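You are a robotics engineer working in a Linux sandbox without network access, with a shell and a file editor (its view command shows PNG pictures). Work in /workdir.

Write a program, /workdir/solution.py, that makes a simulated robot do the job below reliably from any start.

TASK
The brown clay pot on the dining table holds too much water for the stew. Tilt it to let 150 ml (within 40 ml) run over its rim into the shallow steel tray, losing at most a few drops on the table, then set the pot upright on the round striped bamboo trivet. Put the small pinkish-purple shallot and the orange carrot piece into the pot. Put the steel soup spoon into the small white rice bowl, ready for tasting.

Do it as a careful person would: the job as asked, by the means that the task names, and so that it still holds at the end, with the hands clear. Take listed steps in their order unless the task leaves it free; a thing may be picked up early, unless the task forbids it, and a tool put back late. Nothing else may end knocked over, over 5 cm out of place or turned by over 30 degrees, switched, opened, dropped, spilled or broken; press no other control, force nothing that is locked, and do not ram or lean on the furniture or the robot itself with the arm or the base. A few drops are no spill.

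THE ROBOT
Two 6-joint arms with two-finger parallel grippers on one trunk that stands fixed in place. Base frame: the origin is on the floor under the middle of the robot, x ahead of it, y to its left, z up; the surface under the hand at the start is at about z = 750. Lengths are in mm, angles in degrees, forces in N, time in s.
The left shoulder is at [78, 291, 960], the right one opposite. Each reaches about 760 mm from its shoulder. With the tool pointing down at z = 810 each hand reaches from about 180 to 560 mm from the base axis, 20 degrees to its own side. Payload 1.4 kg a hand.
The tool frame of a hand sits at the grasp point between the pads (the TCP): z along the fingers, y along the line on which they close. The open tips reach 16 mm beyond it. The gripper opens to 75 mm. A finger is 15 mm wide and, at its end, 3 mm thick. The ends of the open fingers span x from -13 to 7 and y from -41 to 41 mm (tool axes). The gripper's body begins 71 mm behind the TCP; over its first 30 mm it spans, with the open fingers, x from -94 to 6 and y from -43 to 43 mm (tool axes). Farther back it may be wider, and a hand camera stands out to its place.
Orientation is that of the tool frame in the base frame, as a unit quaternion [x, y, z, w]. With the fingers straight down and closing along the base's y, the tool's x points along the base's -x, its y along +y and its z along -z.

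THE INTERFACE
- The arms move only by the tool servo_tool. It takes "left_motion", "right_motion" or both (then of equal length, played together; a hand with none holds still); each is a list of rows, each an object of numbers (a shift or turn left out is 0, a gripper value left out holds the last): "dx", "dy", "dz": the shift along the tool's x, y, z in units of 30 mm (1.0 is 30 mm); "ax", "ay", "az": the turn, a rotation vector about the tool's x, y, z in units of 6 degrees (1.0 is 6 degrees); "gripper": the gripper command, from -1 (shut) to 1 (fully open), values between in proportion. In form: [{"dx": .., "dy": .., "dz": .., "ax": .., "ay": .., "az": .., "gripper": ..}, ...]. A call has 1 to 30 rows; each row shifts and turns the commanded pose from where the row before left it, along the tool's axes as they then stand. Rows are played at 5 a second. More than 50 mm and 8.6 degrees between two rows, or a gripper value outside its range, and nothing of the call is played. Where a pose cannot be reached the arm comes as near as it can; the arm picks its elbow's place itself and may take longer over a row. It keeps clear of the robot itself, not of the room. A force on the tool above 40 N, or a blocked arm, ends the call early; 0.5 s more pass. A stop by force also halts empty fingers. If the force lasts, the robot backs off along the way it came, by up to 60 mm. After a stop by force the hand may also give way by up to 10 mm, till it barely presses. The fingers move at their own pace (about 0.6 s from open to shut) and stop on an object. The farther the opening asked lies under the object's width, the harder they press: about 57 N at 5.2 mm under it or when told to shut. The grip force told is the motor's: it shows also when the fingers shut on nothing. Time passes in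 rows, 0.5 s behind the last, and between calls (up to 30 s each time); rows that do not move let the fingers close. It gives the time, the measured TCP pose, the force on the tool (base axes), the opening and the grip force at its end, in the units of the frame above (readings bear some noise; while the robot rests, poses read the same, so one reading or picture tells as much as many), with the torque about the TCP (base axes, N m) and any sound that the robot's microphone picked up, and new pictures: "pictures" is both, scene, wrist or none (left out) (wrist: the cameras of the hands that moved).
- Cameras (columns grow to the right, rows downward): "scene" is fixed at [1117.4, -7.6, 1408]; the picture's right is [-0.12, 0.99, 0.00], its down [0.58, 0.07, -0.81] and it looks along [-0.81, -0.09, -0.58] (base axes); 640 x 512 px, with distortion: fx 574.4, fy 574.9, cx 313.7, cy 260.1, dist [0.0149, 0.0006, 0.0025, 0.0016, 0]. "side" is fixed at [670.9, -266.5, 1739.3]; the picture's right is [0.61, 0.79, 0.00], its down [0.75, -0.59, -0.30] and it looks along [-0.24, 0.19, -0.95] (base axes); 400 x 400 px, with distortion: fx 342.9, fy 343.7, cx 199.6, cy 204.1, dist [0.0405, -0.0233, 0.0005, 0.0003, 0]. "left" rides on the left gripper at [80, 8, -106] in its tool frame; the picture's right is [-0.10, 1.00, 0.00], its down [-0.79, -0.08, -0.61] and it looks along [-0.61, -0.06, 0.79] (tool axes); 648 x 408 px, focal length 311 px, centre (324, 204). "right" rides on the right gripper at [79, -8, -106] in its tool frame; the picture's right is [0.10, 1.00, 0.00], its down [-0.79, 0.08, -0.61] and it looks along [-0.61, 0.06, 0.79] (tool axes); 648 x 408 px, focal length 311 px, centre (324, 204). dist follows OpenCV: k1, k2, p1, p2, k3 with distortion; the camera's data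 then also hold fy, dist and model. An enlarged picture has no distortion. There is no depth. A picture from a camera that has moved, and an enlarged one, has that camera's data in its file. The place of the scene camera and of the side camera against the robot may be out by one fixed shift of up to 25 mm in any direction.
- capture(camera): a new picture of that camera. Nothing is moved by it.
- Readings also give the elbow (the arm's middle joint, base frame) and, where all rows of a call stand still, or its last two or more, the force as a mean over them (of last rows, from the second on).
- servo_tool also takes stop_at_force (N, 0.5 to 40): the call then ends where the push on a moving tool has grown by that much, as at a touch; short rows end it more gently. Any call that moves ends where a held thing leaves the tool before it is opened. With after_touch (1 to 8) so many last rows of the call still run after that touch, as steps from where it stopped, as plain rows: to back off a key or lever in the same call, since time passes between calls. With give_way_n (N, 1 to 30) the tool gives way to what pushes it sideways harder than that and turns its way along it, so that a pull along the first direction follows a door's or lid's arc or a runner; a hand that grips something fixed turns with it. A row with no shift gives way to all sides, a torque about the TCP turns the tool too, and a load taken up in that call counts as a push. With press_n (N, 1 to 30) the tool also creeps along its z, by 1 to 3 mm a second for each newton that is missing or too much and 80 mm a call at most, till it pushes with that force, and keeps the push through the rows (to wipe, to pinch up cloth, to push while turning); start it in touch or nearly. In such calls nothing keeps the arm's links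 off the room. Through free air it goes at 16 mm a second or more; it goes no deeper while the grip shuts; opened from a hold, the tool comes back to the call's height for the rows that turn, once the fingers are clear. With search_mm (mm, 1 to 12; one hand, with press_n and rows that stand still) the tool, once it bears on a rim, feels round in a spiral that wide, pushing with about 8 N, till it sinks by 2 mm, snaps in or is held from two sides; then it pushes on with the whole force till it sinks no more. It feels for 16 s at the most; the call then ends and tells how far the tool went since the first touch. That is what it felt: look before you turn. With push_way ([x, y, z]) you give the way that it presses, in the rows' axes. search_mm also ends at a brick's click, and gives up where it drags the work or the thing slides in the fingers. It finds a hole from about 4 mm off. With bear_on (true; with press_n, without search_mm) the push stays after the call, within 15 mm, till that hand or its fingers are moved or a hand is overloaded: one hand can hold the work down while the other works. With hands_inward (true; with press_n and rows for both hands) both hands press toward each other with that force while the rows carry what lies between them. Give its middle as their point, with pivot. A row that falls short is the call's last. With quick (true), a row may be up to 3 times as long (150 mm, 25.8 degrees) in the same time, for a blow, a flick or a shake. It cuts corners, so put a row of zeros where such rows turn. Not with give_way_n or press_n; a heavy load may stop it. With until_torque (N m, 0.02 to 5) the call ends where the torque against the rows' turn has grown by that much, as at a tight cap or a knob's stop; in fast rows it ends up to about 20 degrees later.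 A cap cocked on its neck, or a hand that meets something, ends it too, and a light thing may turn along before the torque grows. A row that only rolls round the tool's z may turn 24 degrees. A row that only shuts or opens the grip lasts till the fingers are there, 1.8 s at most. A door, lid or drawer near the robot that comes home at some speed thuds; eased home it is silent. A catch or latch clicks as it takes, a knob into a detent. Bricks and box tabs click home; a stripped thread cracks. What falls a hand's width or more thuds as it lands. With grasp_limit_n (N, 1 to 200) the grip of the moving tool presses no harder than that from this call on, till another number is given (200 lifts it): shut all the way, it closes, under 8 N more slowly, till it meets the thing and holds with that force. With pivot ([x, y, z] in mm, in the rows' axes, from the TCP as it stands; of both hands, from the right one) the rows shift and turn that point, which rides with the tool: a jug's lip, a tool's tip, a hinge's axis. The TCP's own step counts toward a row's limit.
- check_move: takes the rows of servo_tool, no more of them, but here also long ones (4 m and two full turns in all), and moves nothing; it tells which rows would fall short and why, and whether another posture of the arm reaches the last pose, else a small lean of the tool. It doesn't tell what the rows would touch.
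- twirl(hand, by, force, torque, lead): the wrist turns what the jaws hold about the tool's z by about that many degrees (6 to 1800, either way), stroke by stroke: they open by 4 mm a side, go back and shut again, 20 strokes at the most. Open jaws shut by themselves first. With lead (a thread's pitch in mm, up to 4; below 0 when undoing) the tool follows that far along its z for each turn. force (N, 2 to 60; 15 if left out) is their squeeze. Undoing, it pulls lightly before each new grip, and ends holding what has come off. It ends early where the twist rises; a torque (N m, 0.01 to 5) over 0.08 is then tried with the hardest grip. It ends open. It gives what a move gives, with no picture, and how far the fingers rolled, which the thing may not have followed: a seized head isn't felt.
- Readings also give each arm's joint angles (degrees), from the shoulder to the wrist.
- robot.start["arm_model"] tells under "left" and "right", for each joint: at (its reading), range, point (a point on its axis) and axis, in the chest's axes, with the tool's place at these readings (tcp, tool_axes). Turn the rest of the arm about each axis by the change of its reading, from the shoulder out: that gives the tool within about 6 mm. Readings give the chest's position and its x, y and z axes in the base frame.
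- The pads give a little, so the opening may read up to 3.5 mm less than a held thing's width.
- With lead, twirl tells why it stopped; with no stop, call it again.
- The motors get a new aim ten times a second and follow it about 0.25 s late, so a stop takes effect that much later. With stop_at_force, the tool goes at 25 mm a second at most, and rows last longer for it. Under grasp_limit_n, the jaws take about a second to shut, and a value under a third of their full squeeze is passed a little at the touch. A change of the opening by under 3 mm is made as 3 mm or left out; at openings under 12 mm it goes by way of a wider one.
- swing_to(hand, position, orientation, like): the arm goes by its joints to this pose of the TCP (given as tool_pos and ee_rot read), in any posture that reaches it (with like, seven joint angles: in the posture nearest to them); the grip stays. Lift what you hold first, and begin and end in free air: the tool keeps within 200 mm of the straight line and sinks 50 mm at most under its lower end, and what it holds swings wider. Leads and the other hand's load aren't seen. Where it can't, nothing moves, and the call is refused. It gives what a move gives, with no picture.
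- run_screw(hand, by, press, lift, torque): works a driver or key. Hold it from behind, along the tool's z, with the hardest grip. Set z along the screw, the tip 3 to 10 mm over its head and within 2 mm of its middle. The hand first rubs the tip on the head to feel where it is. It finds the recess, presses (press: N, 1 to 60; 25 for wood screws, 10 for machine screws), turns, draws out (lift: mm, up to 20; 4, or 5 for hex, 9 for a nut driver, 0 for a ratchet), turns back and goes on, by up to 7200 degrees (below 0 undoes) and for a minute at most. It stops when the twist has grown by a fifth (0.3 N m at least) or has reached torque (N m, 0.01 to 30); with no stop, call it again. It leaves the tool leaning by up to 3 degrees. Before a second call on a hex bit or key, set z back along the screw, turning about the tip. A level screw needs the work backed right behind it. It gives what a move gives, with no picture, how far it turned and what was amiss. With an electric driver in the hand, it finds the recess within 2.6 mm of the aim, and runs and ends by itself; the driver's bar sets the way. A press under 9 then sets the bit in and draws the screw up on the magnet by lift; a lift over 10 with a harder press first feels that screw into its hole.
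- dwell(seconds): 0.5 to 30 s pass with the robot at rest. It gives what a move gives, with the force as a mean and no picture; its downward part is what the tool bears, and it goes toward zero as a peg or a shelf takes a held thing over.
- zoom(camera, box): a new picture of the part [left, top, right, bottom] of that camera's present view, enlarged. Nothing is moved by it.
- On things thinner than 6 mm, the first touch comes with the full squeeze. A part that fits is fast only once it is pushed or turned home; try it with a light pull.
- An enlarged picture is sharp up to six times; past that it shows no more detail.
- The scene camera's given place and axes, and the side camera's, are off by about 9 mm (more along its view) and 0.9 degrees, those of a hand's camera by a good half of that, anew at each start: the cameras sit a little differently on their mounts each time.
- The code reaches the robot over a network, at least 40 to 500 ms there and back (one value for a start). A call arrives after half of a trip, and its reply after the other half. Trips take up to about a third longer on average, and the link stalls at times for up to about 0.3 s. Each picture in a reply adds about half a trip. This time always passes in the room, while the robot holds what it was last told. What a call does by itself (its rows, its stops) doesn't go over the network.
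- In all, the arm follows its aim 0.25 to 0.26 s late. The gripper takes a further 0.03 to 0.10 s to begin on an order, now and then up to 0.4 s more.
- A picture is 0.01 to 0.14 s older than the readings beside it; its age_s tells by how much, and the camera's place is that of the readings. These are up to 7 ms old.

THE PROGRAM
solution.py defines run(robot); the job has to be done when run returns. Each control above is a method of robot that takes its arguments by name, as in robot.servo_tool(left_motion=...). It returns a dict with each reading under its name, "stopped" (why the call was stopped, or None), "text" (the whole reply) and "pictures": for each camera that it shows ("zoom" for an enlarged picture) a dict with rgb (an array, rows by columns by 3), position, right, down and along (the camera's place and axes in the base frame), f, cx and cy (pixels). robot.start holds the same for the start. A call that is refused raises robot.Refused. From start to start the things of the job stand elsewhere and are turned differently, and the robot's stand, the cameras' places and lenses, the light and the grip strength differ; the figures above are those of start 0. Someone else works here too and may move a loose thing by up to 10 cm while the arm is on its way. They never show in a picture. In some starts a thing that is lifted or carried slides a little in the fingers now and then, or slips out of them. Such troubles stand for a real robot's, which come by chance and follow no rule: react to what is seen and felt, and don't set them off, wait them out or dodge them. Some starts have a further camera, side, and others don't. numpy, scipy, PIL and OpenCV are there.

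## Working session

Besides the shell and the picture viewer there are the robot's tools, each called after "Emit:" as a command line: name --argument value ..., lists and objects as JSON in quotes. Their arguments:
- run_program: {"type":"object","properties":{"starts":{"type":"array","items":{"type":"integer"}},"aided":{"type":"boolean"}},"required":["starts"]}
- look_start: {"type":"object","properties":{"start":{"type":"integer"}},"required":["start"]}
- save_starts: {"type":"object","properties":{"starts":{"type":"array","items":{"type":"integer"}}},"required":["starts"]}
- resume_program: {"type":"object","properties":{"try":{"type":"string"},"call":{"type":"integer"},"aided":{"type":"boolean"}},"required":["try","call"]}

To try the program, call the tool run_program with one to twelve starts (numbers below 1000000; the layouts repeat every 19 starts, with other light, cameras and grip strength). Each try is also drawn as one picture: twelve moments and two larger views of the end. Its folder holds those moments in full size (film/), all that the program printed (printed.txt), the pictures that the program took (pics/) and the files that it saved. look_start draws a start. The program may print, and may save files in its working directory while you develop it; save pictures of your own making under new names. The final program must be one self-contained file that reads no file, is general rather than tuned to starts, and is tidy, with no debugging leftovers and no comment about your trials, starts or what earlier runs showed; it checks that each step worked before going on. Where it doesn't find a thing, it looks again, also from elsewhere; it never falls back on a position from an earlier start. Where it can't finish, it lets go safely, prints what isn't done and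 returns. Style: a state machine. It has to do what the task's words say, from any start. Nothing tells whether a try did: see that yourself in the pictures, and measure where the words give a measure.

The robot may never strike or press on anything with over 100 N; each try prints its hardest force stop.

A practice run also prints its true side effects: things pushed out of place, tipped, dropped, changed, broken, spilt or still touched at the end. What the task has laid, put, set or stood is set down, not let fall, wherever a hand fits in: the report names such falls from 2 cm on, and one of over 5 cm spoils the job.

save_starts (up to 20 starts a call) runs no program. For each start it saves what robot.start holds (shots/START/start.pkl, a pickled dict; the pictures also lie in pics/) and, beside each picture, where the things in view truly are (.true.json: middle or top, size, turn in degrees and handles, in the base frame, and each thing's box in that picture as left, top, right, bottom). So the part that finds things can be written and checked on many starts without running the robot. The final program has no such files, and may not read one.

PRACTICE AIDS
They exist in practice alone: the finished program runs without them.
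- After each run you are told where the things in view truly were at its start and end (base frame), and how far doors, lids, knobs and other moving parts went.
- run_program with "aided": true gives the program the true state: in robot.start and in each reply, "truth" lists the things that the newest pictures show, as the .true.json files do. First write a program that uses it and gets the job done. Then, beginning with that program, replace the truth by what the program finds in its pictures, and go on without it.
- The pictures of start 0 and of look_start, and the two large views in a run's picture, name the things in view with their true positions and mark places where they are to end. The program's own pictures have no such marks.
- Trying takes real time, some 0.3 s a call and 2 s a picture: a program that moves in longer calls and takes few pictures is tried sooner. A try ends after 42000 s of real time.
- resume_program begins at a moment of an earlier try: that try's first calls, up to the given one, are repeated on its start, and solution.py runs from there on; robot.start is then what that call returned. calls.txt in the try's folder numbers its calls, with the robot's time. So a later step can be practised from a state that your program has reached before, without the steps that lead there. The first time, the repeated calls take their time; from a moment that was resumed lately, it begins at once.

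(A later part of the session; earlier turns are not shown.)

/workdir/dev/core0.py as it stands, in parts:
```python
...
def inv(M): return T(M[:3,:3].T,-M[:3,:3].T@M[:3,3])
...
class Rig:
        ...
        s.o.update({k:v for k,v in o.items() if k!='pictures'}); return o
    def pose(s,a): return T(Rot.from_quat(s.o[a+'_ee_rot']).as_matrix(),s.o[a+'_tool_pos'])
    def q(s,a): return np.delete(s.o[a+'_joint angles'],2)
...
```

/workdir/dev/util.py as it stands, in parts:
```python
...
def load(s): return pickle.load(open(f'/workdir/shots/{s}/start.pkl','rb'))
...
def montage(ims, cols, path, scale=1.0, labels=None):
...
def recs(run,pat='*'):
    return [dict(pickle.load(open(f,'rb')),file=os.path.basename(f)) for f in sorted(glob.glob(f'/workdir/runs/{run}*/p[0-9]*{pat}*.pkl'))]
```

View /workdir/view/a.png

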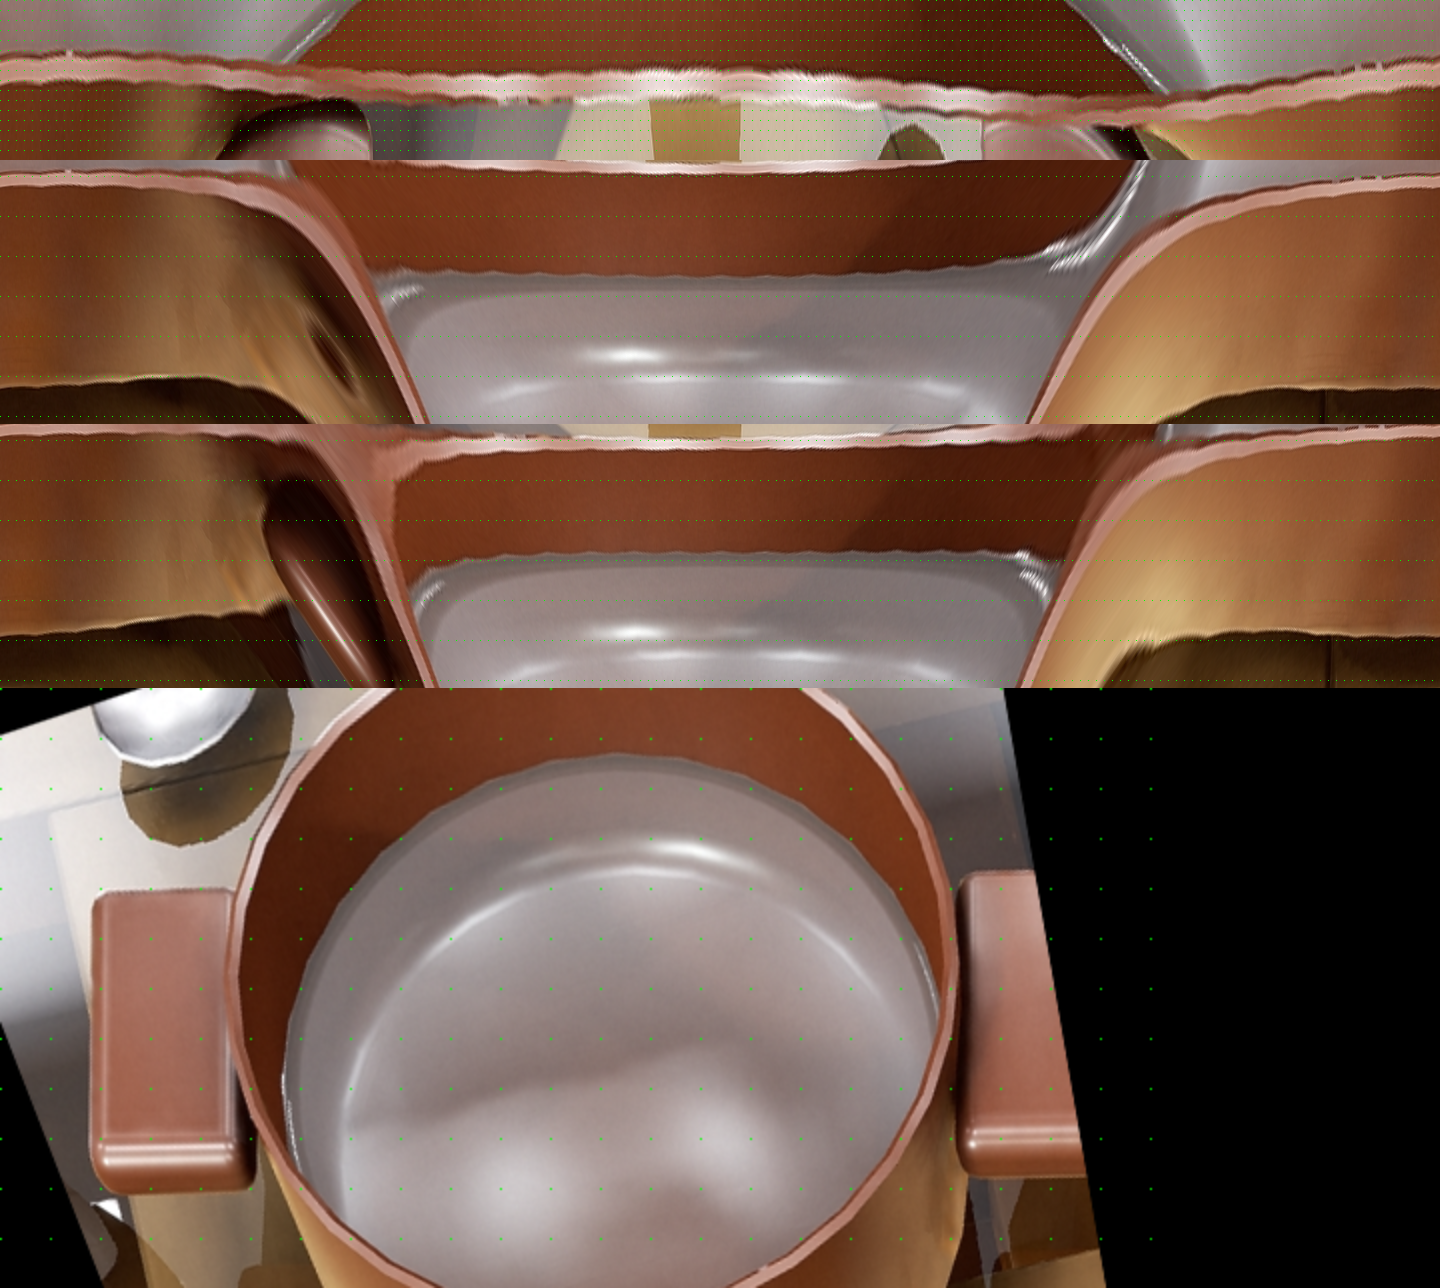

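```bash
mkdir -p /workdir/dev/src; cd /workdir/dev; cat > src/10_geometry.py <<'E'
import cv2
import numpy as np
from scipy import ndimage, optimize
from scipy.spatial.transform import Rotation

# ----------------------------------------------------------------------------
# Geometry. Poses are 4 x 4 matrices; lengths are in mm and angles in degrees.
# ----------------------------------------------------------------------------

UP = np.array([0.0, 0.0, 1.0])


def unit(v):
    v = np.asarray(v, float)
    return v / np.maximum(np.linalg.norm(v, axis=-1, keepdims=True), 1e-9)


def wrap(angle, period=360):
    return (angle + period / 2) % period - period / 2


def heading(v):
    return np.degrees(np.arctan2(v[..., 1], v[..., 0]))


def ring(angle, radius=1.0, z=0.0):
    a = np.radians(angle)
    return np.stack(np.broadcast_arrays(radius * np.cos(a), radius * np.sin(a), z), -1)


def turn(vector):
    """The pose that turns by a rotation vector (or by each of several)."""
    vector = np.asarray(vector, float)
    out = np.zeros(vector.shape[:-1] + (4, 4))
    matrices = Rotation.from_rotvec(vector.reshape(-1, 3), degrees=True).as_matrix()
    out[..., :3, :3] = matrices.reshape(vector.shape[:-1] + (3, 3))
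    out[..., 3, 3] = 1
    return out


def spin(axis, angle):
    return turn(np.multiply.outer(angle, np.eye(3)["xyz".index(axis)]))


def shift(vector):
    vector = np.asarray(vector, float)
    out = np.tile(np.eye(4), vector.shape[:-1] + (1, 1))
    out[..., :3, 3] = vector
    return out


def place(pose):
    return pose[..., :3, 3]


def attitude(pose):
    return shift(-place(pose)) @ pose


def turn_of(pose):
    return Rotation.from_matrix(pose[:3, :3]).as_rotvec(degrees=True)


def inverse(pose):
    return np.linalg.inv(pose)


def carry(pose, points):
    return np.asarray(points, float) @ pose[:3, :3].T + pose[:3, 3]


def swing(a, b):
    """The shortest turn that takes direction a to direction b."""
    a, b = unit(a), unit(b)
    axis = np.cross(a, b)
    return turn(unit(axis) * np.degrees(np.arctan2(np.linalg.norm(axis), a @ b)))


def tilt_of(pose):
    return np.degrees(np.arccos(np.clip(pose[..., 2, 2], -1, 1)))


def yaw_of(pose):
    return heading(upright(pose)[:3, 0])


def upright(pose):
    return shift(place(pose)) @ swing(pose[:3, 2], UP) @ attitude(pose)


def raised(pose, height):
    return shift([0, 0, height]) @ pose


def blend(a, b, share):
    """Poses on the straight way from a to b."""
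    share = np.asarray(share, float)[..., None]
    rotation = turn(share * turn_of(inverse(a) @ b))
    return shift(place(a) + share * (place(b) - place(a))) @ attitude(a) @ rotation


def apart(a, b):
    return np.linalg.norm(place(a) - place(b)), np.linalg.norm(turn_of(inverse(a) @ b))


def eased(count):
    u = np.arange(1, count + 1) / count
    return u * u * (3 - 2 * u)


E
cat > src/30_views.py <<'E'
# ----------------------------------------------------------------------------
# Pictures, and fitting known outlines to them.
# ----------------------------------------------------------------------------


class View:
    """A picture in Lab colours with its camera. Hidden pixels hold NaN."""

    def __init__(self, picture):
        axes = np.column_stack([picture[k] for k in ("right", "down", "along")])
        self.frame = shift(picture["position"])
        self.frame[:3, :3] = Rotation.from_matrix(axes).as_matrix()
        self.focal = np.array([picture["f"], picture.get("fy", picture["f"])])
        self.centre = np.array([picture["cx"], picture["cy"]]) - 0.5
        self.distortion = picture.get("dist", np.zeros(5))
        rgb = cv2.GaussianBlur(picture["rgb"].astype(np.float32) / 255, (0, 0), 0.6)
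        self.lab = cv2.cvtColor(rgb, cv2.COLOR_RGB2LAB)

    def pixel(self, points):
        local = carry(inverse(self.frame), points)
        depth = np.where(local[..., 2] > 10, local[..., 2], np.nan)
        x, y = local[..., 0] / depth, local[..., 1] / depth
        k1, k2, p1, p2, _ = self.distortion
        r2 = x * x + y * y
        gain = np.where(r2 < 2, 1 + k1 * r2 + k2 * r2 * r2, np.nan)
        bent = np.stack([x * gain + 2 * p1 * x * y + p2 * (r2 + 2 * x * x),
                         y * gain + 2 * p2 * x * y + p1 * (r2 + 2 * y * y)], -1)
        return bent * self.focal + self.centre

    def ray(self, pixel):
        flat = (np.asarray(pixel, float) - self.centre) / self.focal
        return unit(np.insert(flat, 2, 1.0, axis=-1)) @ self.frame[:3, :3].T

    def on_level(self, pixel, z):
        ray, eye = self.ray(pixel), place(self.frame)
        return eye + ray * (z - eye[2]) / ray[..., 2:]

    def colours(self, points):
        """The colours at a grid (rows by columns) of points in the room."""
        grid = np.nan_to_num(self.pixel(points), nan=-9).clip(-9, 9999).astype(np.float32)
        return cv2.remap(self.lab, grid, None, cv2.INTER_LINEAR, borderValue=(np.nan,) * 3)


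def ramp(value, low, high):
    """0 up to low, 1 from high on (or the reverse), and 0 for NaN."""
    return np.nan_to_num(np.clip((value - low) / (high - low), 0, 1))


def hue_of(lab):
    return np.degrees(np.arctan2(lab[..., 2], lab[..., 1]))


def chroma_of(lab):
    return np.hypot(lab[..., 1], lab[..., 2])


def slid(profiles, steps):
    """Each profile's value that many samples farther along."""
    index = np.clip(np.arange(profiles.shape[1]) + int(round(steps)), 0, profiles.shape[1] - 1)
    return profiles[:, index]


def contrast(a, b, half=8.0):
    size = np.nan_to_num(np.linalg.norm(a - b, axis=-1))
    return size / (size + half)


def consensus(evidence, offsets, slopes, spread, slack, draws=1500):
    """The x for which the offsets slopes @ x collect the most evidence.

    Each row of evidence is a search line across an outline. x has a normal
    prior with the given spread. Returns x and the evidence met on each line.
    """
    lines, step = np.arange(len(evidence)), offsets[1] - offsets[0]
    width = 2 * int(slack / step) + 1
    crest = ndimage.maximum_filter1d(evidence, max(width, 3), axis=1)
    tolerant = ndimage.uniform_filter1d(crest, width, axis=1)
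    line, column = np.nonzero((evidence == crest) & (evidence > 0.05))
    if len(line) < 8:
        return np.zeros(len(spread)), np.zeros(len(lines))
    prior = np.diag((slack / np.asarray(spread, float)) ** 2)

    def met(x):
        index = np.rint((x @ slopes.T - offsets[0]) / step).astype(int)
        inside = (index >= 0) & (index < len(offsets))
        return tolerant[lines, index.clip(0, len(offsets) - 1)] * inside

    def worth(x):
        return met(x).mean(-1) * np.exp(-0.01 * ((x / spread) ** 2).sum(-1))

    strength = evidence[line, column]
    odds = strength.astype(float) ** 3
    drawn = np.random.default_rng(0).choice(len(line), (draws, len(spread)), p=odds / odds.sum())
    a, b = slopes[line[drawn]], offsets[column[drawn]]
    across = a.transpose(0, 2, 1)
    x = np.linalg.solve(across @ a + prior, across @ b[..., None])[..., 0]
    x = np.vstack([x[np.argsort(-worth(x))[:12]], np.zeros(len(spread))])

    padded = np.pad(evidence, ((0, 0), (1, 1)), mode="edge")
    before, after = padded[line, column], padded[line, column + 2]
    finer = 0.5 * (after - before) / np.maximum(2 * strength - before - after, 1e-6)
    a, b = slopes[line], offsets[column] + step * finer
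    for softness in (2.0, 1.5, 1.0, 1.0, 1.0):
        weight = strength * np.exp(-0.5 * ((x @ a.T - b) / (softness * slack)) ** 2)
        across = a.T * weight[:, None, :]
        x = np.linalg.solve(across @ a + prior / 4, across @ b[:, None])[..., 0]
    best = x[np.argmax(worth(x))]
    return best, met(best)


class Outline:
    """Points with outward normals in a thing's frame, and how its edge looks."""

    def __init__(self, points, normals, evidence):
        self.points, self.normals, self.evidence = points, normals, evidence

    def search(self, view, pose, offsets):
        """The evidence across each point, and how a small motion moves it."""
        points, normals = carry(pose, self.points), carry(attitude(pose), self.normals)
        along = np.cross(pose[:3, 2], normals)
        lines = points[:, None] + offsets[:, None] * normals[:, None]
        profiles = np.mean([view.colours(lines + d * along[:, None]) for d in (-0.8, 0, 0.8)], 0)
        sight = unit(np.cross(points - place(view.frame), along))
        gain = (sight * normals).sum(-1, keepdims=True)
        sight = sight / np.where(np.abs(gain) > 0.1, gain, np.inf)
        slopes = np.hstack([sight, np.radians(np.cross(points - place(pose), sight))])
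        return self.evidence(profiles, offsets[1] - offsets[0]), slopes

    def fit(self, views, pose, spread, reach):
        """Refines a pose; spread is its doubt (x, y, z, then turns about them).

        Returns the pose and the share of the outline that the views confirm.
        """
        spread = np.maximum(np.asarray(spread, float), 1e-3)
        for span, slack in ((reach, 0.5 + reach / 12), (5.0, 0.7), (2.0, 0.4)):
            offsets = np.arange(-span - 4, span + 4, min(slack / 2, 0.5))
            evidence, slopes = zip(*(self.search(view, pose, offsets) for view in views))
            x, met = consensus(np.vstack(evidence), offsets, np.vstack(slopes), spread, slack)
            pose = shift(place(pose) + x[:3]) @ turn(x[3:]) @ attitude(pose)
        return pose, (met.reshape(len(views), -1).max(0) > 0.3).mean()


def circle(radius, evidence):
    angles = np.arange(0, 360, 3.0)
    return Outline(ring(angles, radius), ring(angles), evidence)


def band_edges(profiles, step, width):
    """How clearly a band of this width is bounded on its two sides."""
    edge = contrast(slid(profiles, -0.55 / step), slid(profiles, 0.55 / step))
    return slid(edge, -width / 2 / step), slid(edge, width / 2 / step), edge


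def clay_rim(profiles, step):
    inner, outer, middle = band_edges(profiles, step, 2.7)
    clay = ramp(profiles[..., 1], 3, 8) * ramp(hue_of(profiles), 68, 55)
    return clay * (0.3 * (inner + outer) + 0.8 * np.sqrt(inner * outer) - 0.4 * middle).clip(0)


E
cat > lib.py <<'E'
import glob as _g
from util import *
np.set_printoptions(precision=2,suppress=True,linewidth=170)
for _f in sorted(_g.glob('/workdir/dev/src/*.py')): exec(compile(open(_f).read(),_f,'exec'))
def dots(img,view,X,col=(0,255,0),s=1,r=1):
    for u in view.pixel(X).reshape(-1,2):
        if np.isfinite(u).all() and abs(u).max()<5000: cv2.circle(img,tuple(np.round((u+0.5)*s-0.5).astype(int).tolist()),r,col,-1)
    return img
def tr(p,n):
    for t in p.get('truth') or []:
        if t['name']==n: return t
E
cat > t1.py <<'E'
from lib import *
import time
RIM=circle(70.0,clay_rim)
ims=[];lab=[]
for run in ('003','004'):
  for p in recs(run):
    t=tr(p,'clay pot')
    if t is None or 'shape' in p['tag'] or p['tag']=='right': continue
    v=View(p); t0=time.time()
    P=shift(np.array(t['centre'])+[0,0,30])
    if run=='004' and int(p['file'][1:4])>=7:
        H=inverse(shift([473.7,-39.8,798])@spin('z',290)@spin('y',180))@shift([539,-16,810])
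        P=p['poses']['right']@H@spin('z',-16)
        P=shift(np.array(t['centre'])+30*P[:3,2])@attitude(P)
    Q,s=RIM.fit([v],P,[15,15,15,6,6,6],24)
    print(p['file'],t['centre'],t['tilt'],'fit-true',place(Q)-30*Q[:3,2]-t['centre'],'tilt %.1f dir %.0f'%(tilt_of(Q),heading(Q[:3,2])),'s %.2f'%s,'%.2fs'%(time.time()-t0))
    ims.append(dots(p['rgb'].copy(),v,carry(Q,RIM.points))); lab.append(p['file'])
montage(ims[::2][:24],6,'../view/a.png',0.5,lab[::2]); montage(ims[1::2][:24],6,'../view/b.png',0.5,lab[1::2])
E
python3 t1.py
```

```text
p009_rightpot.pkl [539.0, -16.0, 780.0] 0 fit-true [-3.25  3.78 16.38] tilt 2.7 dir -162 s 0.95 0.02s
p010_zscenepot.pkl [539.0, -16.0, 780.0] 0 fit-true [15.86  8.93 34.92] tilt 0.7 dir -80 s 1.00 0.02s
p011_rightpot.pkl [539.0, -16.0, 780.0] 0 fit-true [-3.31  1.92 15.84] tilt 3.1 dir -172 s 0.65 0.02s
p012_zscenepot.pkl [539.0, -16.0, 780.0] 0 fit-true [15.67  8.96 34.72] tilt 0.8 dir -79 s 1.00 0.02s
p013_rightpot.pkl [539.0, -16.0, 780.0] 0 fit-true [-6.8   6.45 15.35] tilt 2.9 dir -162 s 0.72 0.02s
p014_zscenepot.pkl [539.0, -16.0, 780.0] 0 fit-true [15.43  8.97 34.55] tilt 0.7 dir -74 s 1.00 0.02s
p015_rightpot.pkl [539.0, -16.0, 780.0] 0 fit-true [-8.66  7.26 13.42] tilt 2.8 dir -177 s 0.66 0.02s
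p016_zscenepot.pkl [539.0, -16.0, 780.0] 0 fit-true [14.78  9.02 33.88] tilt 0.8 dir -70 s 0.90 0.02s
p017_rightpot.pkl [539.0, -16.0, 780.0] 0 fit-true [ 2.32  6.94 14.87] tilt 2.8 dir -176 s 0.71 0.02s
p018_zscenepot.pkl [539.0, -16.0, 780.0] 0 fit-true [16.71  8.99 35.61] tilt 0.8 dir -92 s 0.86 0.02s
p019_rightpot.pkl [539.0, -16.0, 780.0] 0 fit-true [ 1.35  2.12 17.18] tilt 3.7 dir -170 s 0.94 0.03s
p020_zscenepot.pkl [539.0, -16.0, 780.0] 0 fit-true [15.6   8.93 34.65] tilt 0.7 dir -78 s 1.00 0.02s
p021_rightpot.pkl [539.0, -16.0, 780.0] 0 fit-true [ 5.    5.53 18.46] tilt 2.9 dir -170 s 0.97 0.02s
p022_zscenepot.pkl [539.0, -16.0, 780.0] 0 fit-true [15.66  8.92 34.71] tilt 0.7 dir -79 s 1.00 0.02s
p001_zscenelevel.pkl [539.0, -16.0, 780.0] 0 fit-true [15.73  8.93 34.8 ] tilt 0.7 dir -73 s 1.00 0.02s
p002_rightpre.pkl [539.0, -16.0, 780.0] 0 fit-true [-10.15  13.82  14.2 ] tilt 3.2 dir -163 s 0.69 0.02s
p003_rightat.pkl [539.0, -16.0, 780.0] 0 fit-true [-10.83  12.09   9.34] tilt 5.0 dir -171 s 0.33 0.02s
p004_zsceneat.pkl [539.0, -16.0, 780.0] 0 fit-true [18.24  8.58 37.33] tilt 0.5 dir -97 s 0.82 0.02s
p005_rightshut.pkl [553.0, -25.0, 780.0] 0 fit-true [-11.57   6.13  -2.77] tilt 4.8 dir 32 s 0.67 0.02s
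p006_zsceneshut.pkl [553.0, -25.0, 780.0] 0 fit-true [14.62  9.83 33.66] tilt 0.9 dir -75 s 0.86 0.02s
p007_rightlift.pkl [549.0, -29.0, 781.0] 1 fit-true [-9.02 10.58 10.61] tilt 2.8 dir -178 s 0.53 0.02s
p008_zscenelift.pkl [549.0, -29.0, 781.0] 1 fit-true [12.49  9.65 31.32] tilt 1.5 dir -29 s 0.87 0.02s
p009_rightlift.pkl [529.0, -47.0, 789.0] 8 fit-true [-8.97 11.2  10.48] tilt 5.9 dir 27 s 0.57 0.02s
p010_zscenelift.pkl [529.0, -47.0, 789.0] 8 fit-true [16.89  9.79 34.96] tilt 8.2 dir 16 s 0.84 0.02s
p011_rightlift.pkl [522.0, -54.0, 797.0] 14 fit-true [-9.62 12.57 14.58] tilt 11.9 dir 15 s 0.57 0.02s
p012_zscenelift.pkl [522.0, -54.0, 797.0] 15 fit-true [16.29 10.23 33.24] tilt 14.5 dir 13 s 0.83 0.02s
p013_rightlift.pkl [522.0, -54.0, 797.0] 15 fit-true [-9.75 12.67 14.76] tilt 12.0 dir 14 s 0.58 0.02s
p014_rightt0.pkl [430.0, -245.0, 806.0] 10 fit-true [-2.01  7.91  9.79] tilt 6.5 dir -57 s 0.61 0.02s
p015_zscenet0.pkl [430.0, -245.0, 806.0] 10 fit-true [20.86 17.54 30.19] tilt 10.8 dir -40 s 0.88 0.02s
p016_rightt10.pkl [429.0, -255.0, 815.0] 16 fit-true [-2.01  6.87 10.57] tilt 13.0 dir -75 s 0.62 0.02s
p017_zscenet10.pkl [429.0, -255.0, 815.0] 16 fit-true [22.34 18.05 30.56] tilt 16.3 dir -61 s 0.88 0.02s
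p018_rightt17.pkl [434.0, -250.0, 826.0] 21 fit-true [-3.    5.53 10.09] tilt 19.0 dir -83 s 0.50 0.02s
p019_zscenet17.pkl [434.0, -250.0, 826.0] 21 fit-true [23.74 18.57 31.  ] tilt 22.3 dir -75 s 0.87 0.02s
p020_rightt21.pkl [438.0, -248.0, 834.0] 26 fit-true [-3.6   5.32 10.38] tilt 23.4 dir -88 s 0.54 0.02s
p021_zscenet21.pkl [438.0, -248.0, 834.0] 26 fit-true [23.68 18.77 31.06] tilt 26.4 dir -80 s 0.88 0.02s
p022_rightt24.pkl [443.0, -245.0, 842.0] 29 fit-true [-4.6   4.52  9.88] tilt 26.4 dir -91 s 0.57 0.02s
p023_zscenet24.pkl [443.0, -245.0, 842.0] 29 fit-true [23.02 18.68 30.67] tilt 29.4 dir -84 s 0.88 0.02s
p024_rightt27.pkl [444.0, -245.0, 848.0] 32 fit-true [-5.33  3.55  9.06] tilt 29.4 dir -93 s 0.57 0.02s
p025_zscenet27.pkl [444.0, -245.0, 848.0] 32 fit-true [21.91 17.64 29.75] tilt 32.4 dir -86 s 0.86 0.02s
p026_rightt30.pkl [443.0, -246.0, 852.0] 34 fit-true [-6.45  3.84  8.06] tilt 32.3 dir -92 s 0.59 0.02s
p027_zscenet30.pkl [443.0, -246.0, 852.0] 34 fit-true [21.32 18.12 28.98] tilt 35.2 dir -87 s 0.86 0.02s
p028_rightt33.pkl [440.0, -244.0, 850.0] 38 fit-true [-8.56  2.85 10.33] tilt 36.0 dir -91 s 0.62 0.02s
p029_zscenet33.pkl [441.0, -244.0, 851.0] 38 fit-true [22.89 18.17 30.03] tilt 38.5 dir -87 s 0.90 0.02s
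p030_rightt36.pkl [443.0, -245.0, 856.0] 41 fit-true [-9.78  3.2   9.97] tilt 39.0 dir -92 s 0.62 0.02s
p031_zscenet36.pkl [443.0, -245.0, 856.0] 41 fit-true [-33.1   -4.67 -15.6 ] tilt 39.8 dir -86 s 0.77 0.02s
p032_rightt15.pkl [437.0, -246.0, 831.0] 23 fit-true [-3.96  7.35  8.88] tilt 20.6 dir -88 s 0.60 0.02s
p033_zscenet15.pkl [437.0, -246.0, 831.0] 23 fit-true [21.91 18.45 30.54] tilt 23.7 dir -79 s 0.85 0.02s
p034_rightt0.pkl [437.0, -253.0, 822.0] 9 fit-true [-3.35 10.67  9.15] tilt 5.9 dir -66 s 0.62 0.02s
p035_zscenet0.pkl [437.0, -253.0, 822.0] 9 fit-true [21.59 18.51 29.52] tilt 9.5 dir -45 s 0.87 0.02s
```

```bash
cd /workdir/dev; cat > t2.py <<'E'
from lib import *
xs=np.arange(100,800,2.5); ys=np.arange(-520,520,2.5)
G=np.stack(np.broadcast_arrays(xs[:,None],ys[None],760.),-1)
ims=[];lab=[]
for s in (0,2,10,16):
    S=load(s)
    for c in ('scene','side','left','right'):
        v=View(S['pictures'][c]); im=cv2.cvtColor(np.nan_to_num(v.colours(G)),cv2.COLOR_LAB2RGB)
        ims.append((im*255).astype(np.uint8)); lab.append(f'{s} {c}')
montage(ims,4,'../view/a.png',labels=lab)
E
python3 t2.py
```

```text
(no output)
```

View /workdir/view/a.png

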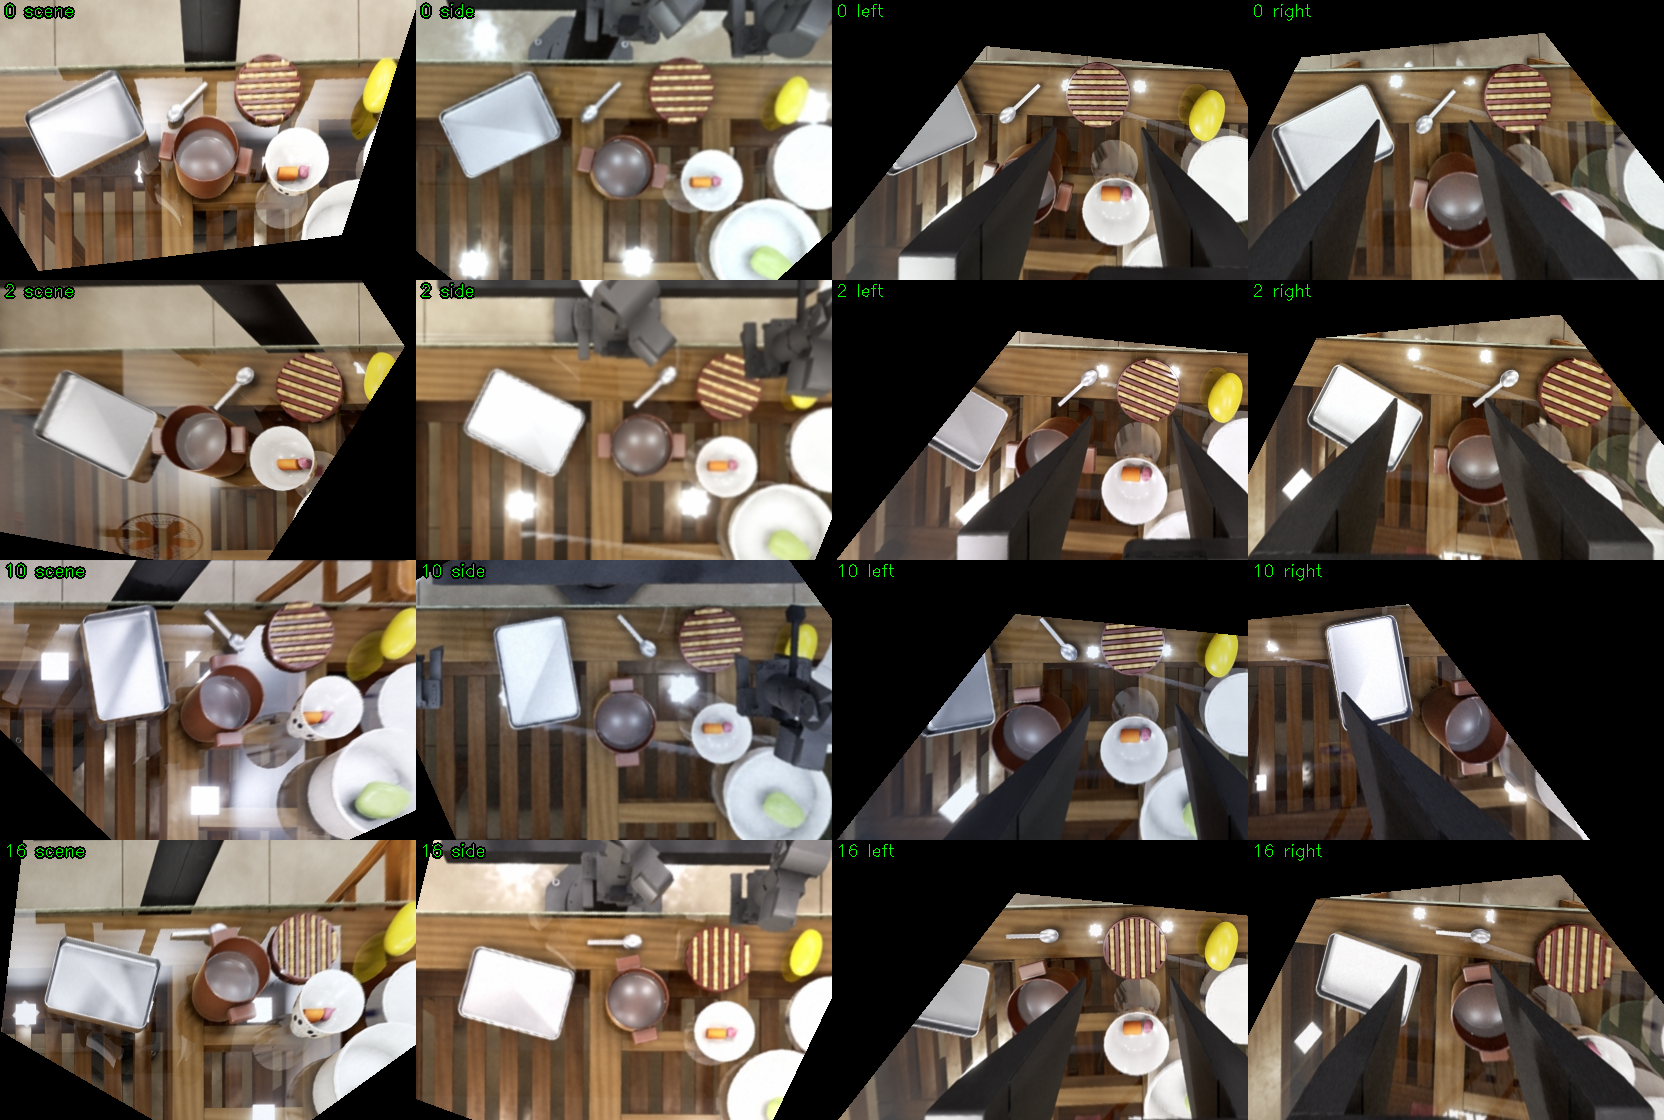

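```bash
cd /workdir/dev; cat > t3.py <<'E'
from lib import *
r=recs('003'); A=np.stack([x['rgb'] for x in r if x['tag']=='rightpot']).astype(float)
a=A.mean(0)
r4=recs('004'); b=np.stack([x['rgb'] for x in r4 if x['tag'].startswith('rightt')]).astype(float).mean(0)
c=[x for x in r if x['tag']=='right'][0]['rgb'].astype(float)
def big(im,x0,x1):
    im=(255*(im/255)**0.6).astype(np.uint8)[150:400,x0:x1]; im=cv2.resize(im,None,fx=3.5,fy=3.5,interpolation=cv2.INTER_CUBIC)
    for x in range((x0+19)//20*20,x1,20):
        for y in range(160,400,20): cv2.circle(im,(int((x-x0+.5)*3.5),int((y-150+.5)*3.5)),1,(0,255,0),-1)
        cv2.putText(im,str(x),(int((x-x0)*3.5)-10,12),0,0.4,(255,255,0))
    for y in range(160,400,20): cv2.putText(im,str(y),(0,int((y-150)*3.5)+4),0,0.4,(255,255,0))
    return im
top=big(a,10,560); bot=np.hstack([big(b,160,435),big(c,170,445)])
w=min(top.shape[1],bot.shape[1])
cv2.imwrite('../view/a.png',np.vstack([top[:,:w],bot[:,:w]])[:,:,::-1])
E
python3 t3.py
```

```text
(no output)
```

View /workdir/view/a.png

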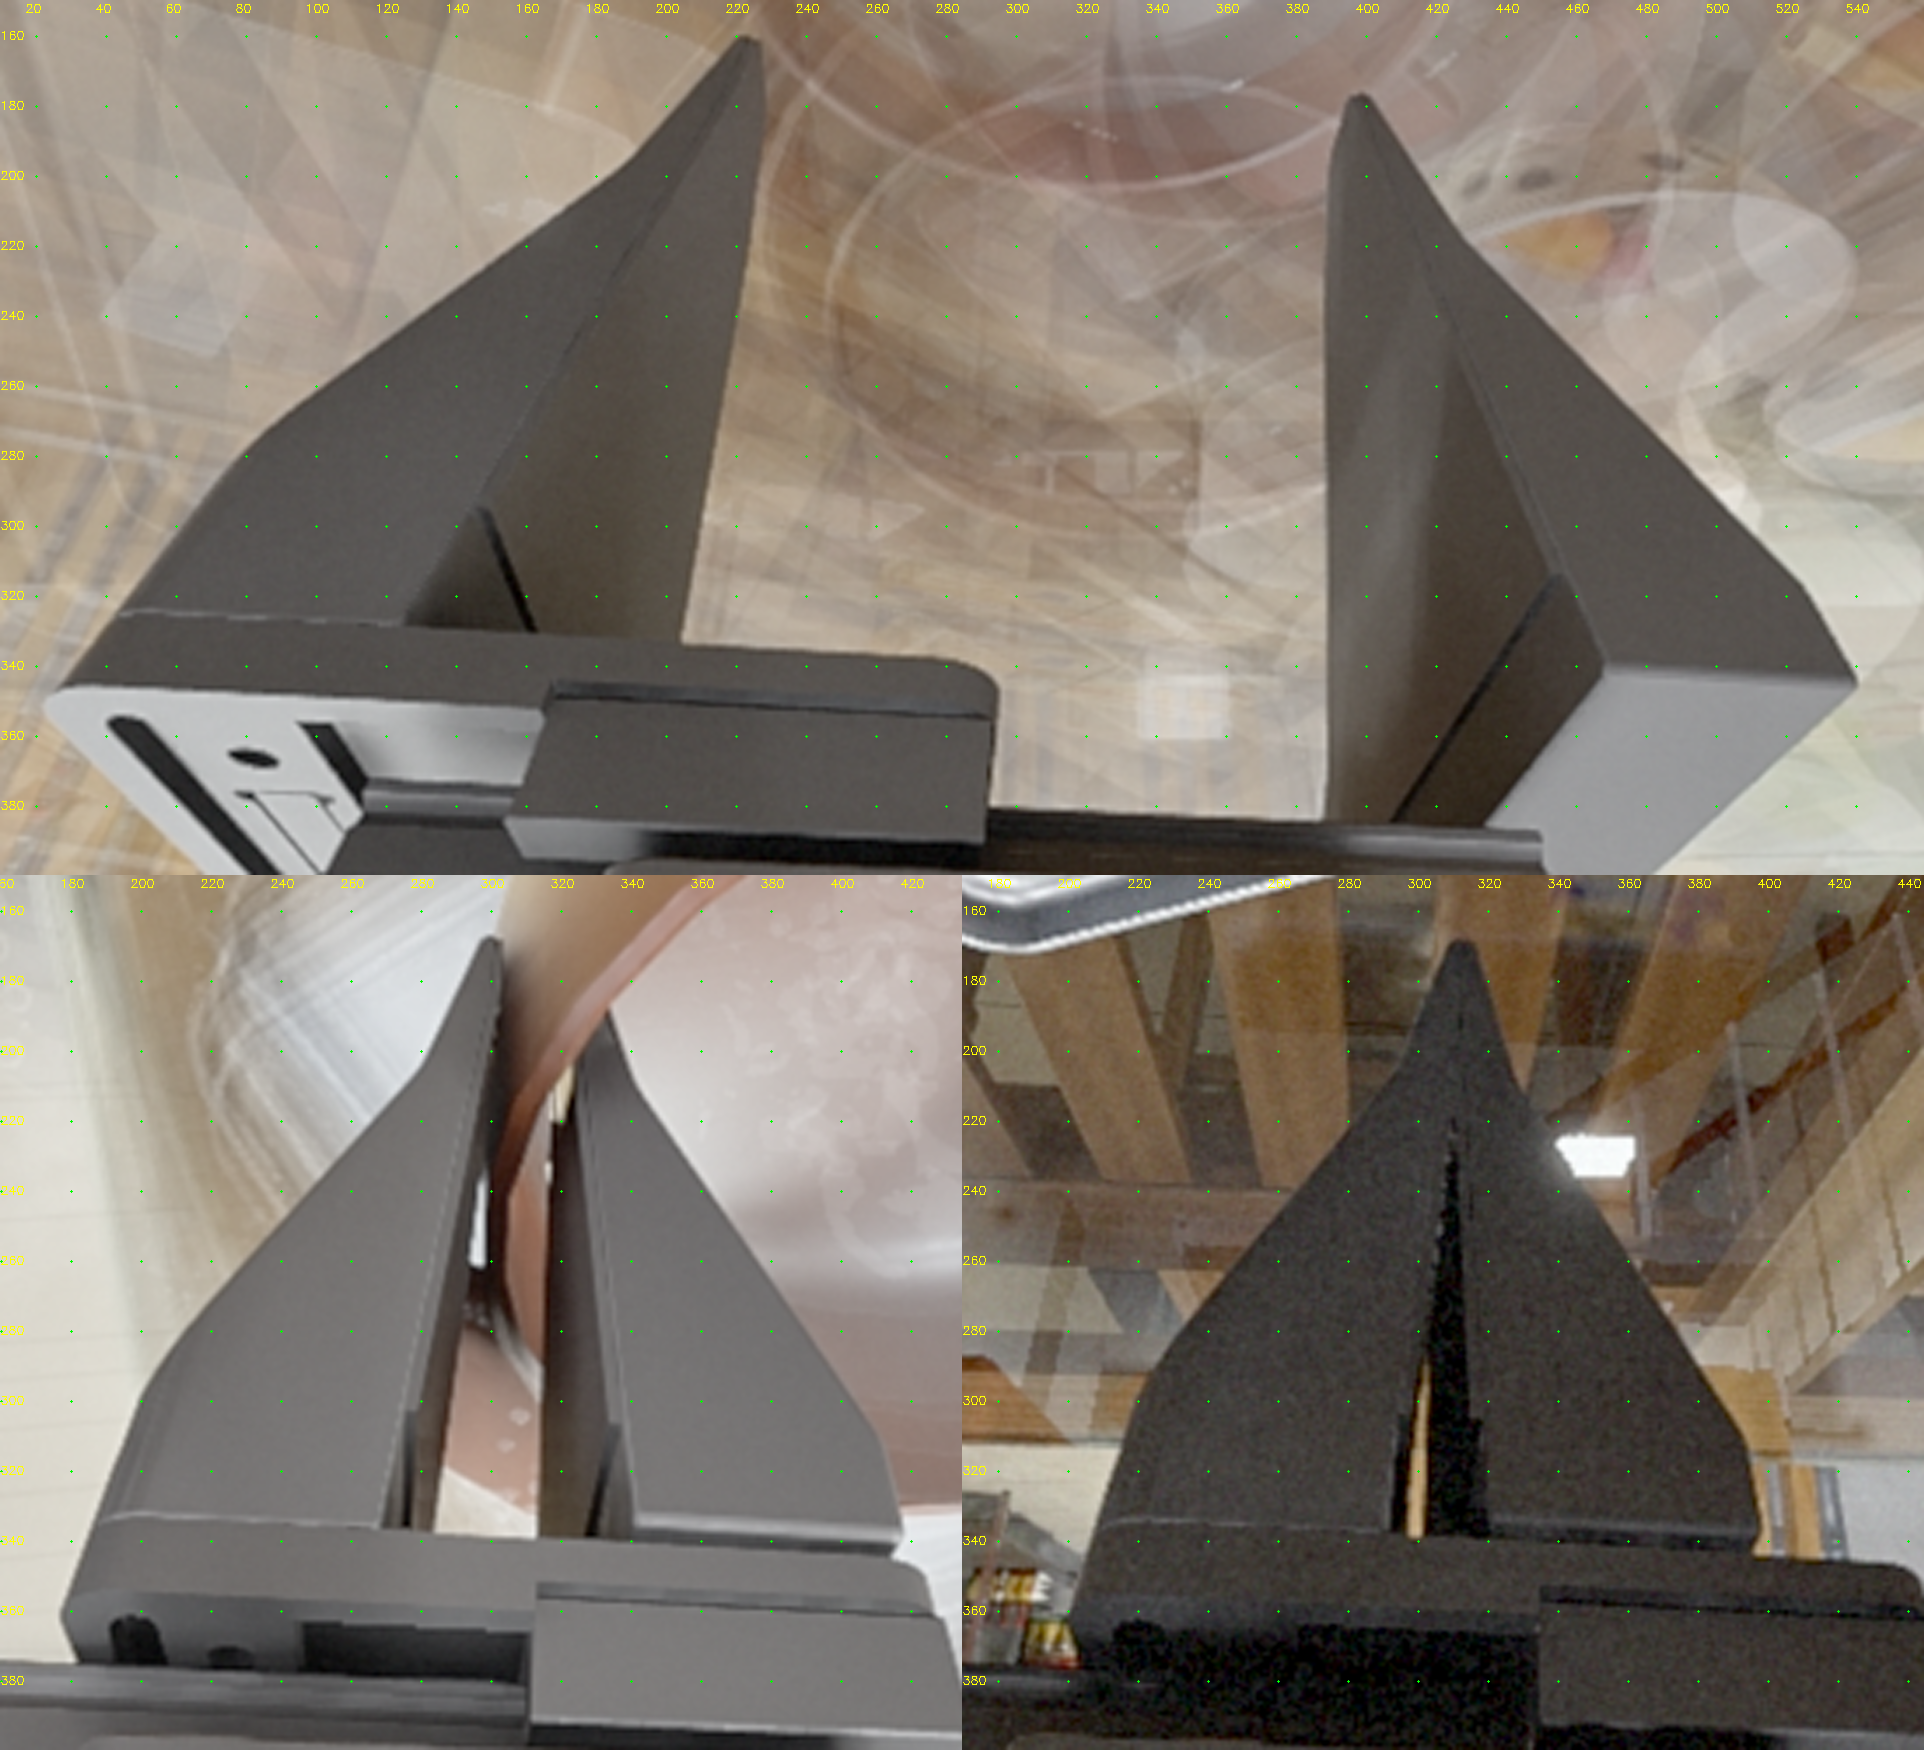

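```bash
cd /workdir/dev; python3 - <<'E'
import re
s=open('src/30_views.py').read()
s=s.replace('''    """Points with outward normals in a thing's frame, and how its edge looks."""

    def __init__(self, points, normals, evidence):
        self.points, self.normals, self.evidence = points, normals, evidence
''','''    """Points with outward normals in a thing's frame, and how its edge looks."""

    def __init__(self, points, normals, evidence, along=None):
        self.points, self.normals, self.evidence = points, normals, evidence
        self.along = np.cross(UP, normals) if along is None else along
''').replace("along = np.cross(pose[:3, 2], normals)","along = carry(attitude(pose), self.along)")
open('src/30_views.py','w').write(s)
E
cat > t4.py <<'E'
from lib import *
p=[x for x in recs('003') if x['tag']=='rightpot'][0]; v=View(p); v.frame=inverse(p['poses']['right'])@v.frame
print(v.frame)
obs={'tip':[(-1,74.9,222.5,160),(1,74.9,398,176.5),(-1,8,300,167.5)],
'k1':[(-1,74.9,189,197),(1,74.9,426,217),(-1,0,296,206),(1,0,328,210),(-1,8,279,207),(1,8,341,210)],
'k2':[(-1,74.9,79,279),(1,74.9,524,317),(-1,0,224,290),(1,0,392,310),(-1,8,203,292),(1,8,411,309)],
'in1':[(-1,74.9,228,178),(1,74.9,390,195)],'step':[(-1,74.9,147.5,294.5),(1,74.9,454,314),(-1,8,277,303),(1,8,334,306)]}
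names=list(obs)
def res(x):
    F=v.frame.copy(); out=[]
    for k,n in enumerate(names):
        X,t,Z=x[3*k+1:3*k+4]
        for s,w,a,b in obs[n]: out+=list(v.pixel(np.array([X,s*(w/2+t)+x[0],Z]))-[a,b])
    return np.array(out+[x[11]*3])
r=optimize.least_squares(res,np.zeros(16)); print(r.x[0],r.x[1:].reshape(-1,3),res(r.x))
for s,a,b in [(-1,205,333),(1,389,380),(1,389,333),(-1,217,255),(1,388.5,270)]:
  for t in (0,1.5,3):
    ray=v.ray([a,b]); e=place(v.frame); print(s,t,e+ray*(s*(37.45+t)+r.x[0]-e[1])/ray[1],end=' | ')
  print()
E
python3 t4.py
```

```text
[[   0.1    -0.78   -0.62   78.53]
 [   1.      0.07    0.06   -6.19]
 [  -0.     -0.62    0.79 -107.26]
 [   0.      0.      0.      1.  ]]
-3.110450875605928 [[  4.65   1.94  11.69]
 [  5.68   6.75 -17.59]
 [  5.18  23.69 -56.71]
 [ -4.22   0.05  10.12]
 [  5.3    3.79 -58.42]] [ 1.2   1.27  1.27 -1.05 -0.2  -0.09  0.96  2.12  1.39 -0.64 -2.61  0.63  1.62 -0.74  3.55 -1.16 -0.74  0.03 -4.86  7.86 -3.02 -6.13 -4.14  4.69  0.68 -6.02  1.69  1.87
 -4.28 -4.27  1.06  2.3   1.29 -2.21  2.2   1.81  1.9  -1.56  1.55  0.1   2.34  0.14  0.14]
-1 0 [-39.44 -40.56 -43.52] | -1 1.5 [-44.58 -42.06 -40.74] | -1 3 [-49.73 -43.56 -37.96] | 
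1 0 [-55.1   34.34 -51.68] | 1 1.5 [-60.04  35.84 -49.62] | 1 3 [-64.99  37.34 -47.56] | 
1 0 [-44.22  34.34 -37.17] | 1 1.5 [-48.76  35.84 -34.58] | 1 3 [-53.3   37.34 -31.98] | 
-1 0 [-22.42 -40.56 -18.59] | -1 1.5 [-26.82 -42.06 -14.72] | -1 3 [-31.23 -43.56 -10.85] | 
1 0 [-28.94  34.34 -15.47] | 1 1.5 [-32.92  35.84 -12.07] | 1 3 [-36.9   37.34  -8.67] | 
```

```bash
cd /workdir/dev; cat > t5.py <<'E'
from lib import *
def dark_edge(profiles, step):
    inside, outside = slid(profiles, -0.5 / step), slid(profiles, 0.5 / step)
    body = slid(profiles, -1.2 / step)
    return contrast(inside, outside) * ramp(chroma_of(body), 12, 6) * ramp(body[..., 0], 50, 35) * ramp(outside[...,0]-inside[...,0],-8,0)
def segs(m):
    # m: outer (x0,t0,z0),(t1,z1),(t2,z2); inner
    o0=np.array([m[0],m[1],m[2]]); o1=np.array([m[0],m[3],m[4]]); o2=np.array([m[0],m[5],m[6]])
    i0=np.array([m[7],0,m[8]]); i1=np.array([m[9],m[10],m[11]])
    return [(o0,o1,1,10),(o1,o2,1,14),(i0,i1,-1,16),(np.array([m[12],0.8,m[13]]),np.array([m[12],2.2,m[13]]),0,4)]
def fingers(w,m):
    P=[];N=[];A=[]
    for s in (-1,1):
        for a,b,o,n in segs(m):
            u=np.linspace(0.1,0.9,n)[:,None]; p=a+(b-a)*u+[0,w/2,0]; al=unit(b-a); nn=np.array([0,o,0.]) if o else np.array([.6,0,.8]); nn=unit(nn-al*(nn@al))
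            P.append(p*[1,s,1]); N.append(np.tile(nn*[1,s,1],(n,1))); A.append(np.tile(al*[1,s,1],(n,1)))
    return Outline(np.vstack(P),np.vstack(N),dark_edge,np.vstack(A))
m=np.array([5.5,3,15,6.7,-13.5,23.5,-52,-5,13,-45,1,-33,4.5,15.7])
data=[]
for s in range(19):
    S=load(s)
    for a in ('left','right'):
        H=shift(S[a+'_tool_pos']); H[:3,:3]=Rotation.from_quat(S[a+'_ee_rot']).as_matrix()
        v=View(S['pictures'][a]); v.frame=inverse(H)@v.frame; data.append([(s,a),v,S[a+'_width'],S['pictures'][a]['rgb']])
for p in recs('003')+recs('004'):
    if p['file'][:4] in('p005','p007','p002','p020') and p['tag'].startswith('right'):
        v=View(p); v.frame=inverse(p['poses']['right'])@v.frame; data.append([(0,'right'),v,p['width']['right'],p['rgb']])
keys=sorted(set(d[0] for d in data))
for it in range(3):
    E=[];X={}
    for k,v,w,_ in data:
        O=fingers(w,m); Q,sup=O.fit([v],X.get(k,np.eye(4)),[4,4,4,.4,.4,.4],10 if k not in X else 3); X.setdefault(k,Q)
        off=np.arange(-1.5,1.5,0.05); ev,_=O.search(v,Q,np.arange(-4,4,0.05)); ev=ev[:,50:110]
        wgt=np.clip(ev-0.8*ev.max(1,keepdims=True),0,None); d=(wgt*off).sum(1)/(wgt.sum(1)+1e-9)
        ok=ev.max(1)>0.45
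        E.append((k,v,w,v.pixel(carry(Q,O.points+O.normals*d[:,None])),ok,sup))
    def res(x):
        out=[];mm=x[:14]; C=x[14:].reshape(-1,6); cache={}
        for k,v,w,uv,ok,_ in E:
            if w not in cache: cache[w]=fingers(w,mm)
            O=cache[w]; c=C[keys.index(k)]; Q=shift(c[:3])@turn(c[3:])
            a=v.pixel(carry(Q,O.points)); t=unit(v.pixel(carry(Q,O.points+O.along))-a)
            out.append((((a-uv)*t[:,::-1]*[1,-1]).sum(1))[ok]/0.5*(1 if w>70 else 3))
        return np.concatenate(out+[(C/[3,3,3,.35,.35,.35]).ravel()*0.7,(mm-m)*0.5,[(mm[13]-15.7)*0.5]])
    x0=np.concatenate([m]+[np.r_[place(X[k]),turn_of(X[k])] for k in keys])
    r=optimize.least_squares(res,x0,loss='soft_l1',max_nfev=6); m=r.x[:14]; C=r.x[14:].reshape(-1,6)
    print(m,'\n',C.mean(0),C.std(0),np.median(abs(r.fun))*0.5,np.round([e[5] for e in E],2))
print(C[:6])
ims=[]
for k,v,w,rgb in data[:6]+data[-6:]:
    c=C[keys.index(k)]; ims.append(dots(rgb.copy(),v,carry(shift(c[:3])@turn(c[3:]),fingers(w,m).points))[140:])
montage(ims,3,'../view/a.png')
E
time python3 t5.py
```

```text
[  5.76   2.33  14.93   7.34 -14.01  23.24 -52.12  -6.7   14.38 -46.43   1.89 -31.74   4.04  15.48] 
 [-0.26  0.95  2.34  0.02 -0.29 -0.03] [3.65 3.19 5.08 0.33 0.38 0.43] 0.1914244972375433 [0.89 0.92 0.92 0.95 0.85 0.86 0.89 0.92 0.95 0.88 0.99 0.94 0.93 0.88 0.91 0.86 0.95 0.92 0.88 0.84 0.89 0.9  0.94 0.83 0.95 0.88 0.9  0.88 0.84 0.89 0.91 0.92 0.86
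 0.91 0.9  0.85 0.86 0.97 0.73 0.84 0.88 0.72 0.8  0.75]
[  5.63   2.41  14.95   7.51 -13.89  23.38 -52.06  -6.73  14.4  -46.42   1.87 -31.75   4.05  15.48] 
 [-0.23  0.96  2.28  0.01 -0.23 -0.03] [3.65 3.19 5.15 0.28 0.38 0.39] 0.1891311374655808 [0.88 0.92 0.95 0.97 0.89 0.88 0.91 0.9  0.95 0.9  0.99 0.94 0.97 0.9  0.94 0.93 0.99 0.92 0.91 0.89 0.89 0.91 0.95 0.85 0.95 0.9  0.91 0.9  0.88 0.89 0.93 0.93 0.89
 0.9  0.93 0.85 0.93 0.97 0.6  0.85 0.84 0.74 0.77 0.77]
[  5.39   2.63  14.99   7.61 -13.27  23.73 -51.92  -6.84  14.5  -46.51   1.98 -31.67   4.    15.53] 
 [-0.25  0.96  2.24  0.02 -0.13 -0.02] [3.66 3.19 5.14 0.28 0.4  0.41] 0.18616611176425 [0.88 0.92 0.95 0.97 0.89 0.88 0.91 0.91 0.95 0.91 0.99 0.94 0.99 0.9  0.92 0.93 0.99 0.92 0.91 0.9  0.89 0.91 0.95 0.85 0.97 0.9  0.91 0.9  0.89 0.89 0.93 0.91 0.9
 0.91 0.93 0.85 0.93 0.97 0.58 0.85 0.83 0.74 0.77 0.77]
[[ 2.48 -1.83  5.4  -0.34 -0.    0.06]
 [ 0.95 -4.61  0.23  0.37  0.72  1.18]
 [ 5.15  2.49  0.25  0.26 -0.34 -0.3 ]
 [ 0.47 -5.62 -7.38  0.18 -0.69  0.39]
 [-5.71 -1.65 12.6  -0.44 -0.36 -0.4 ]
 [ 2.37 -2.69  1.73  0.51  0.02 -0.06]]
real	0m25.706s
user	0m30.738s
sys	0m0.346s
```

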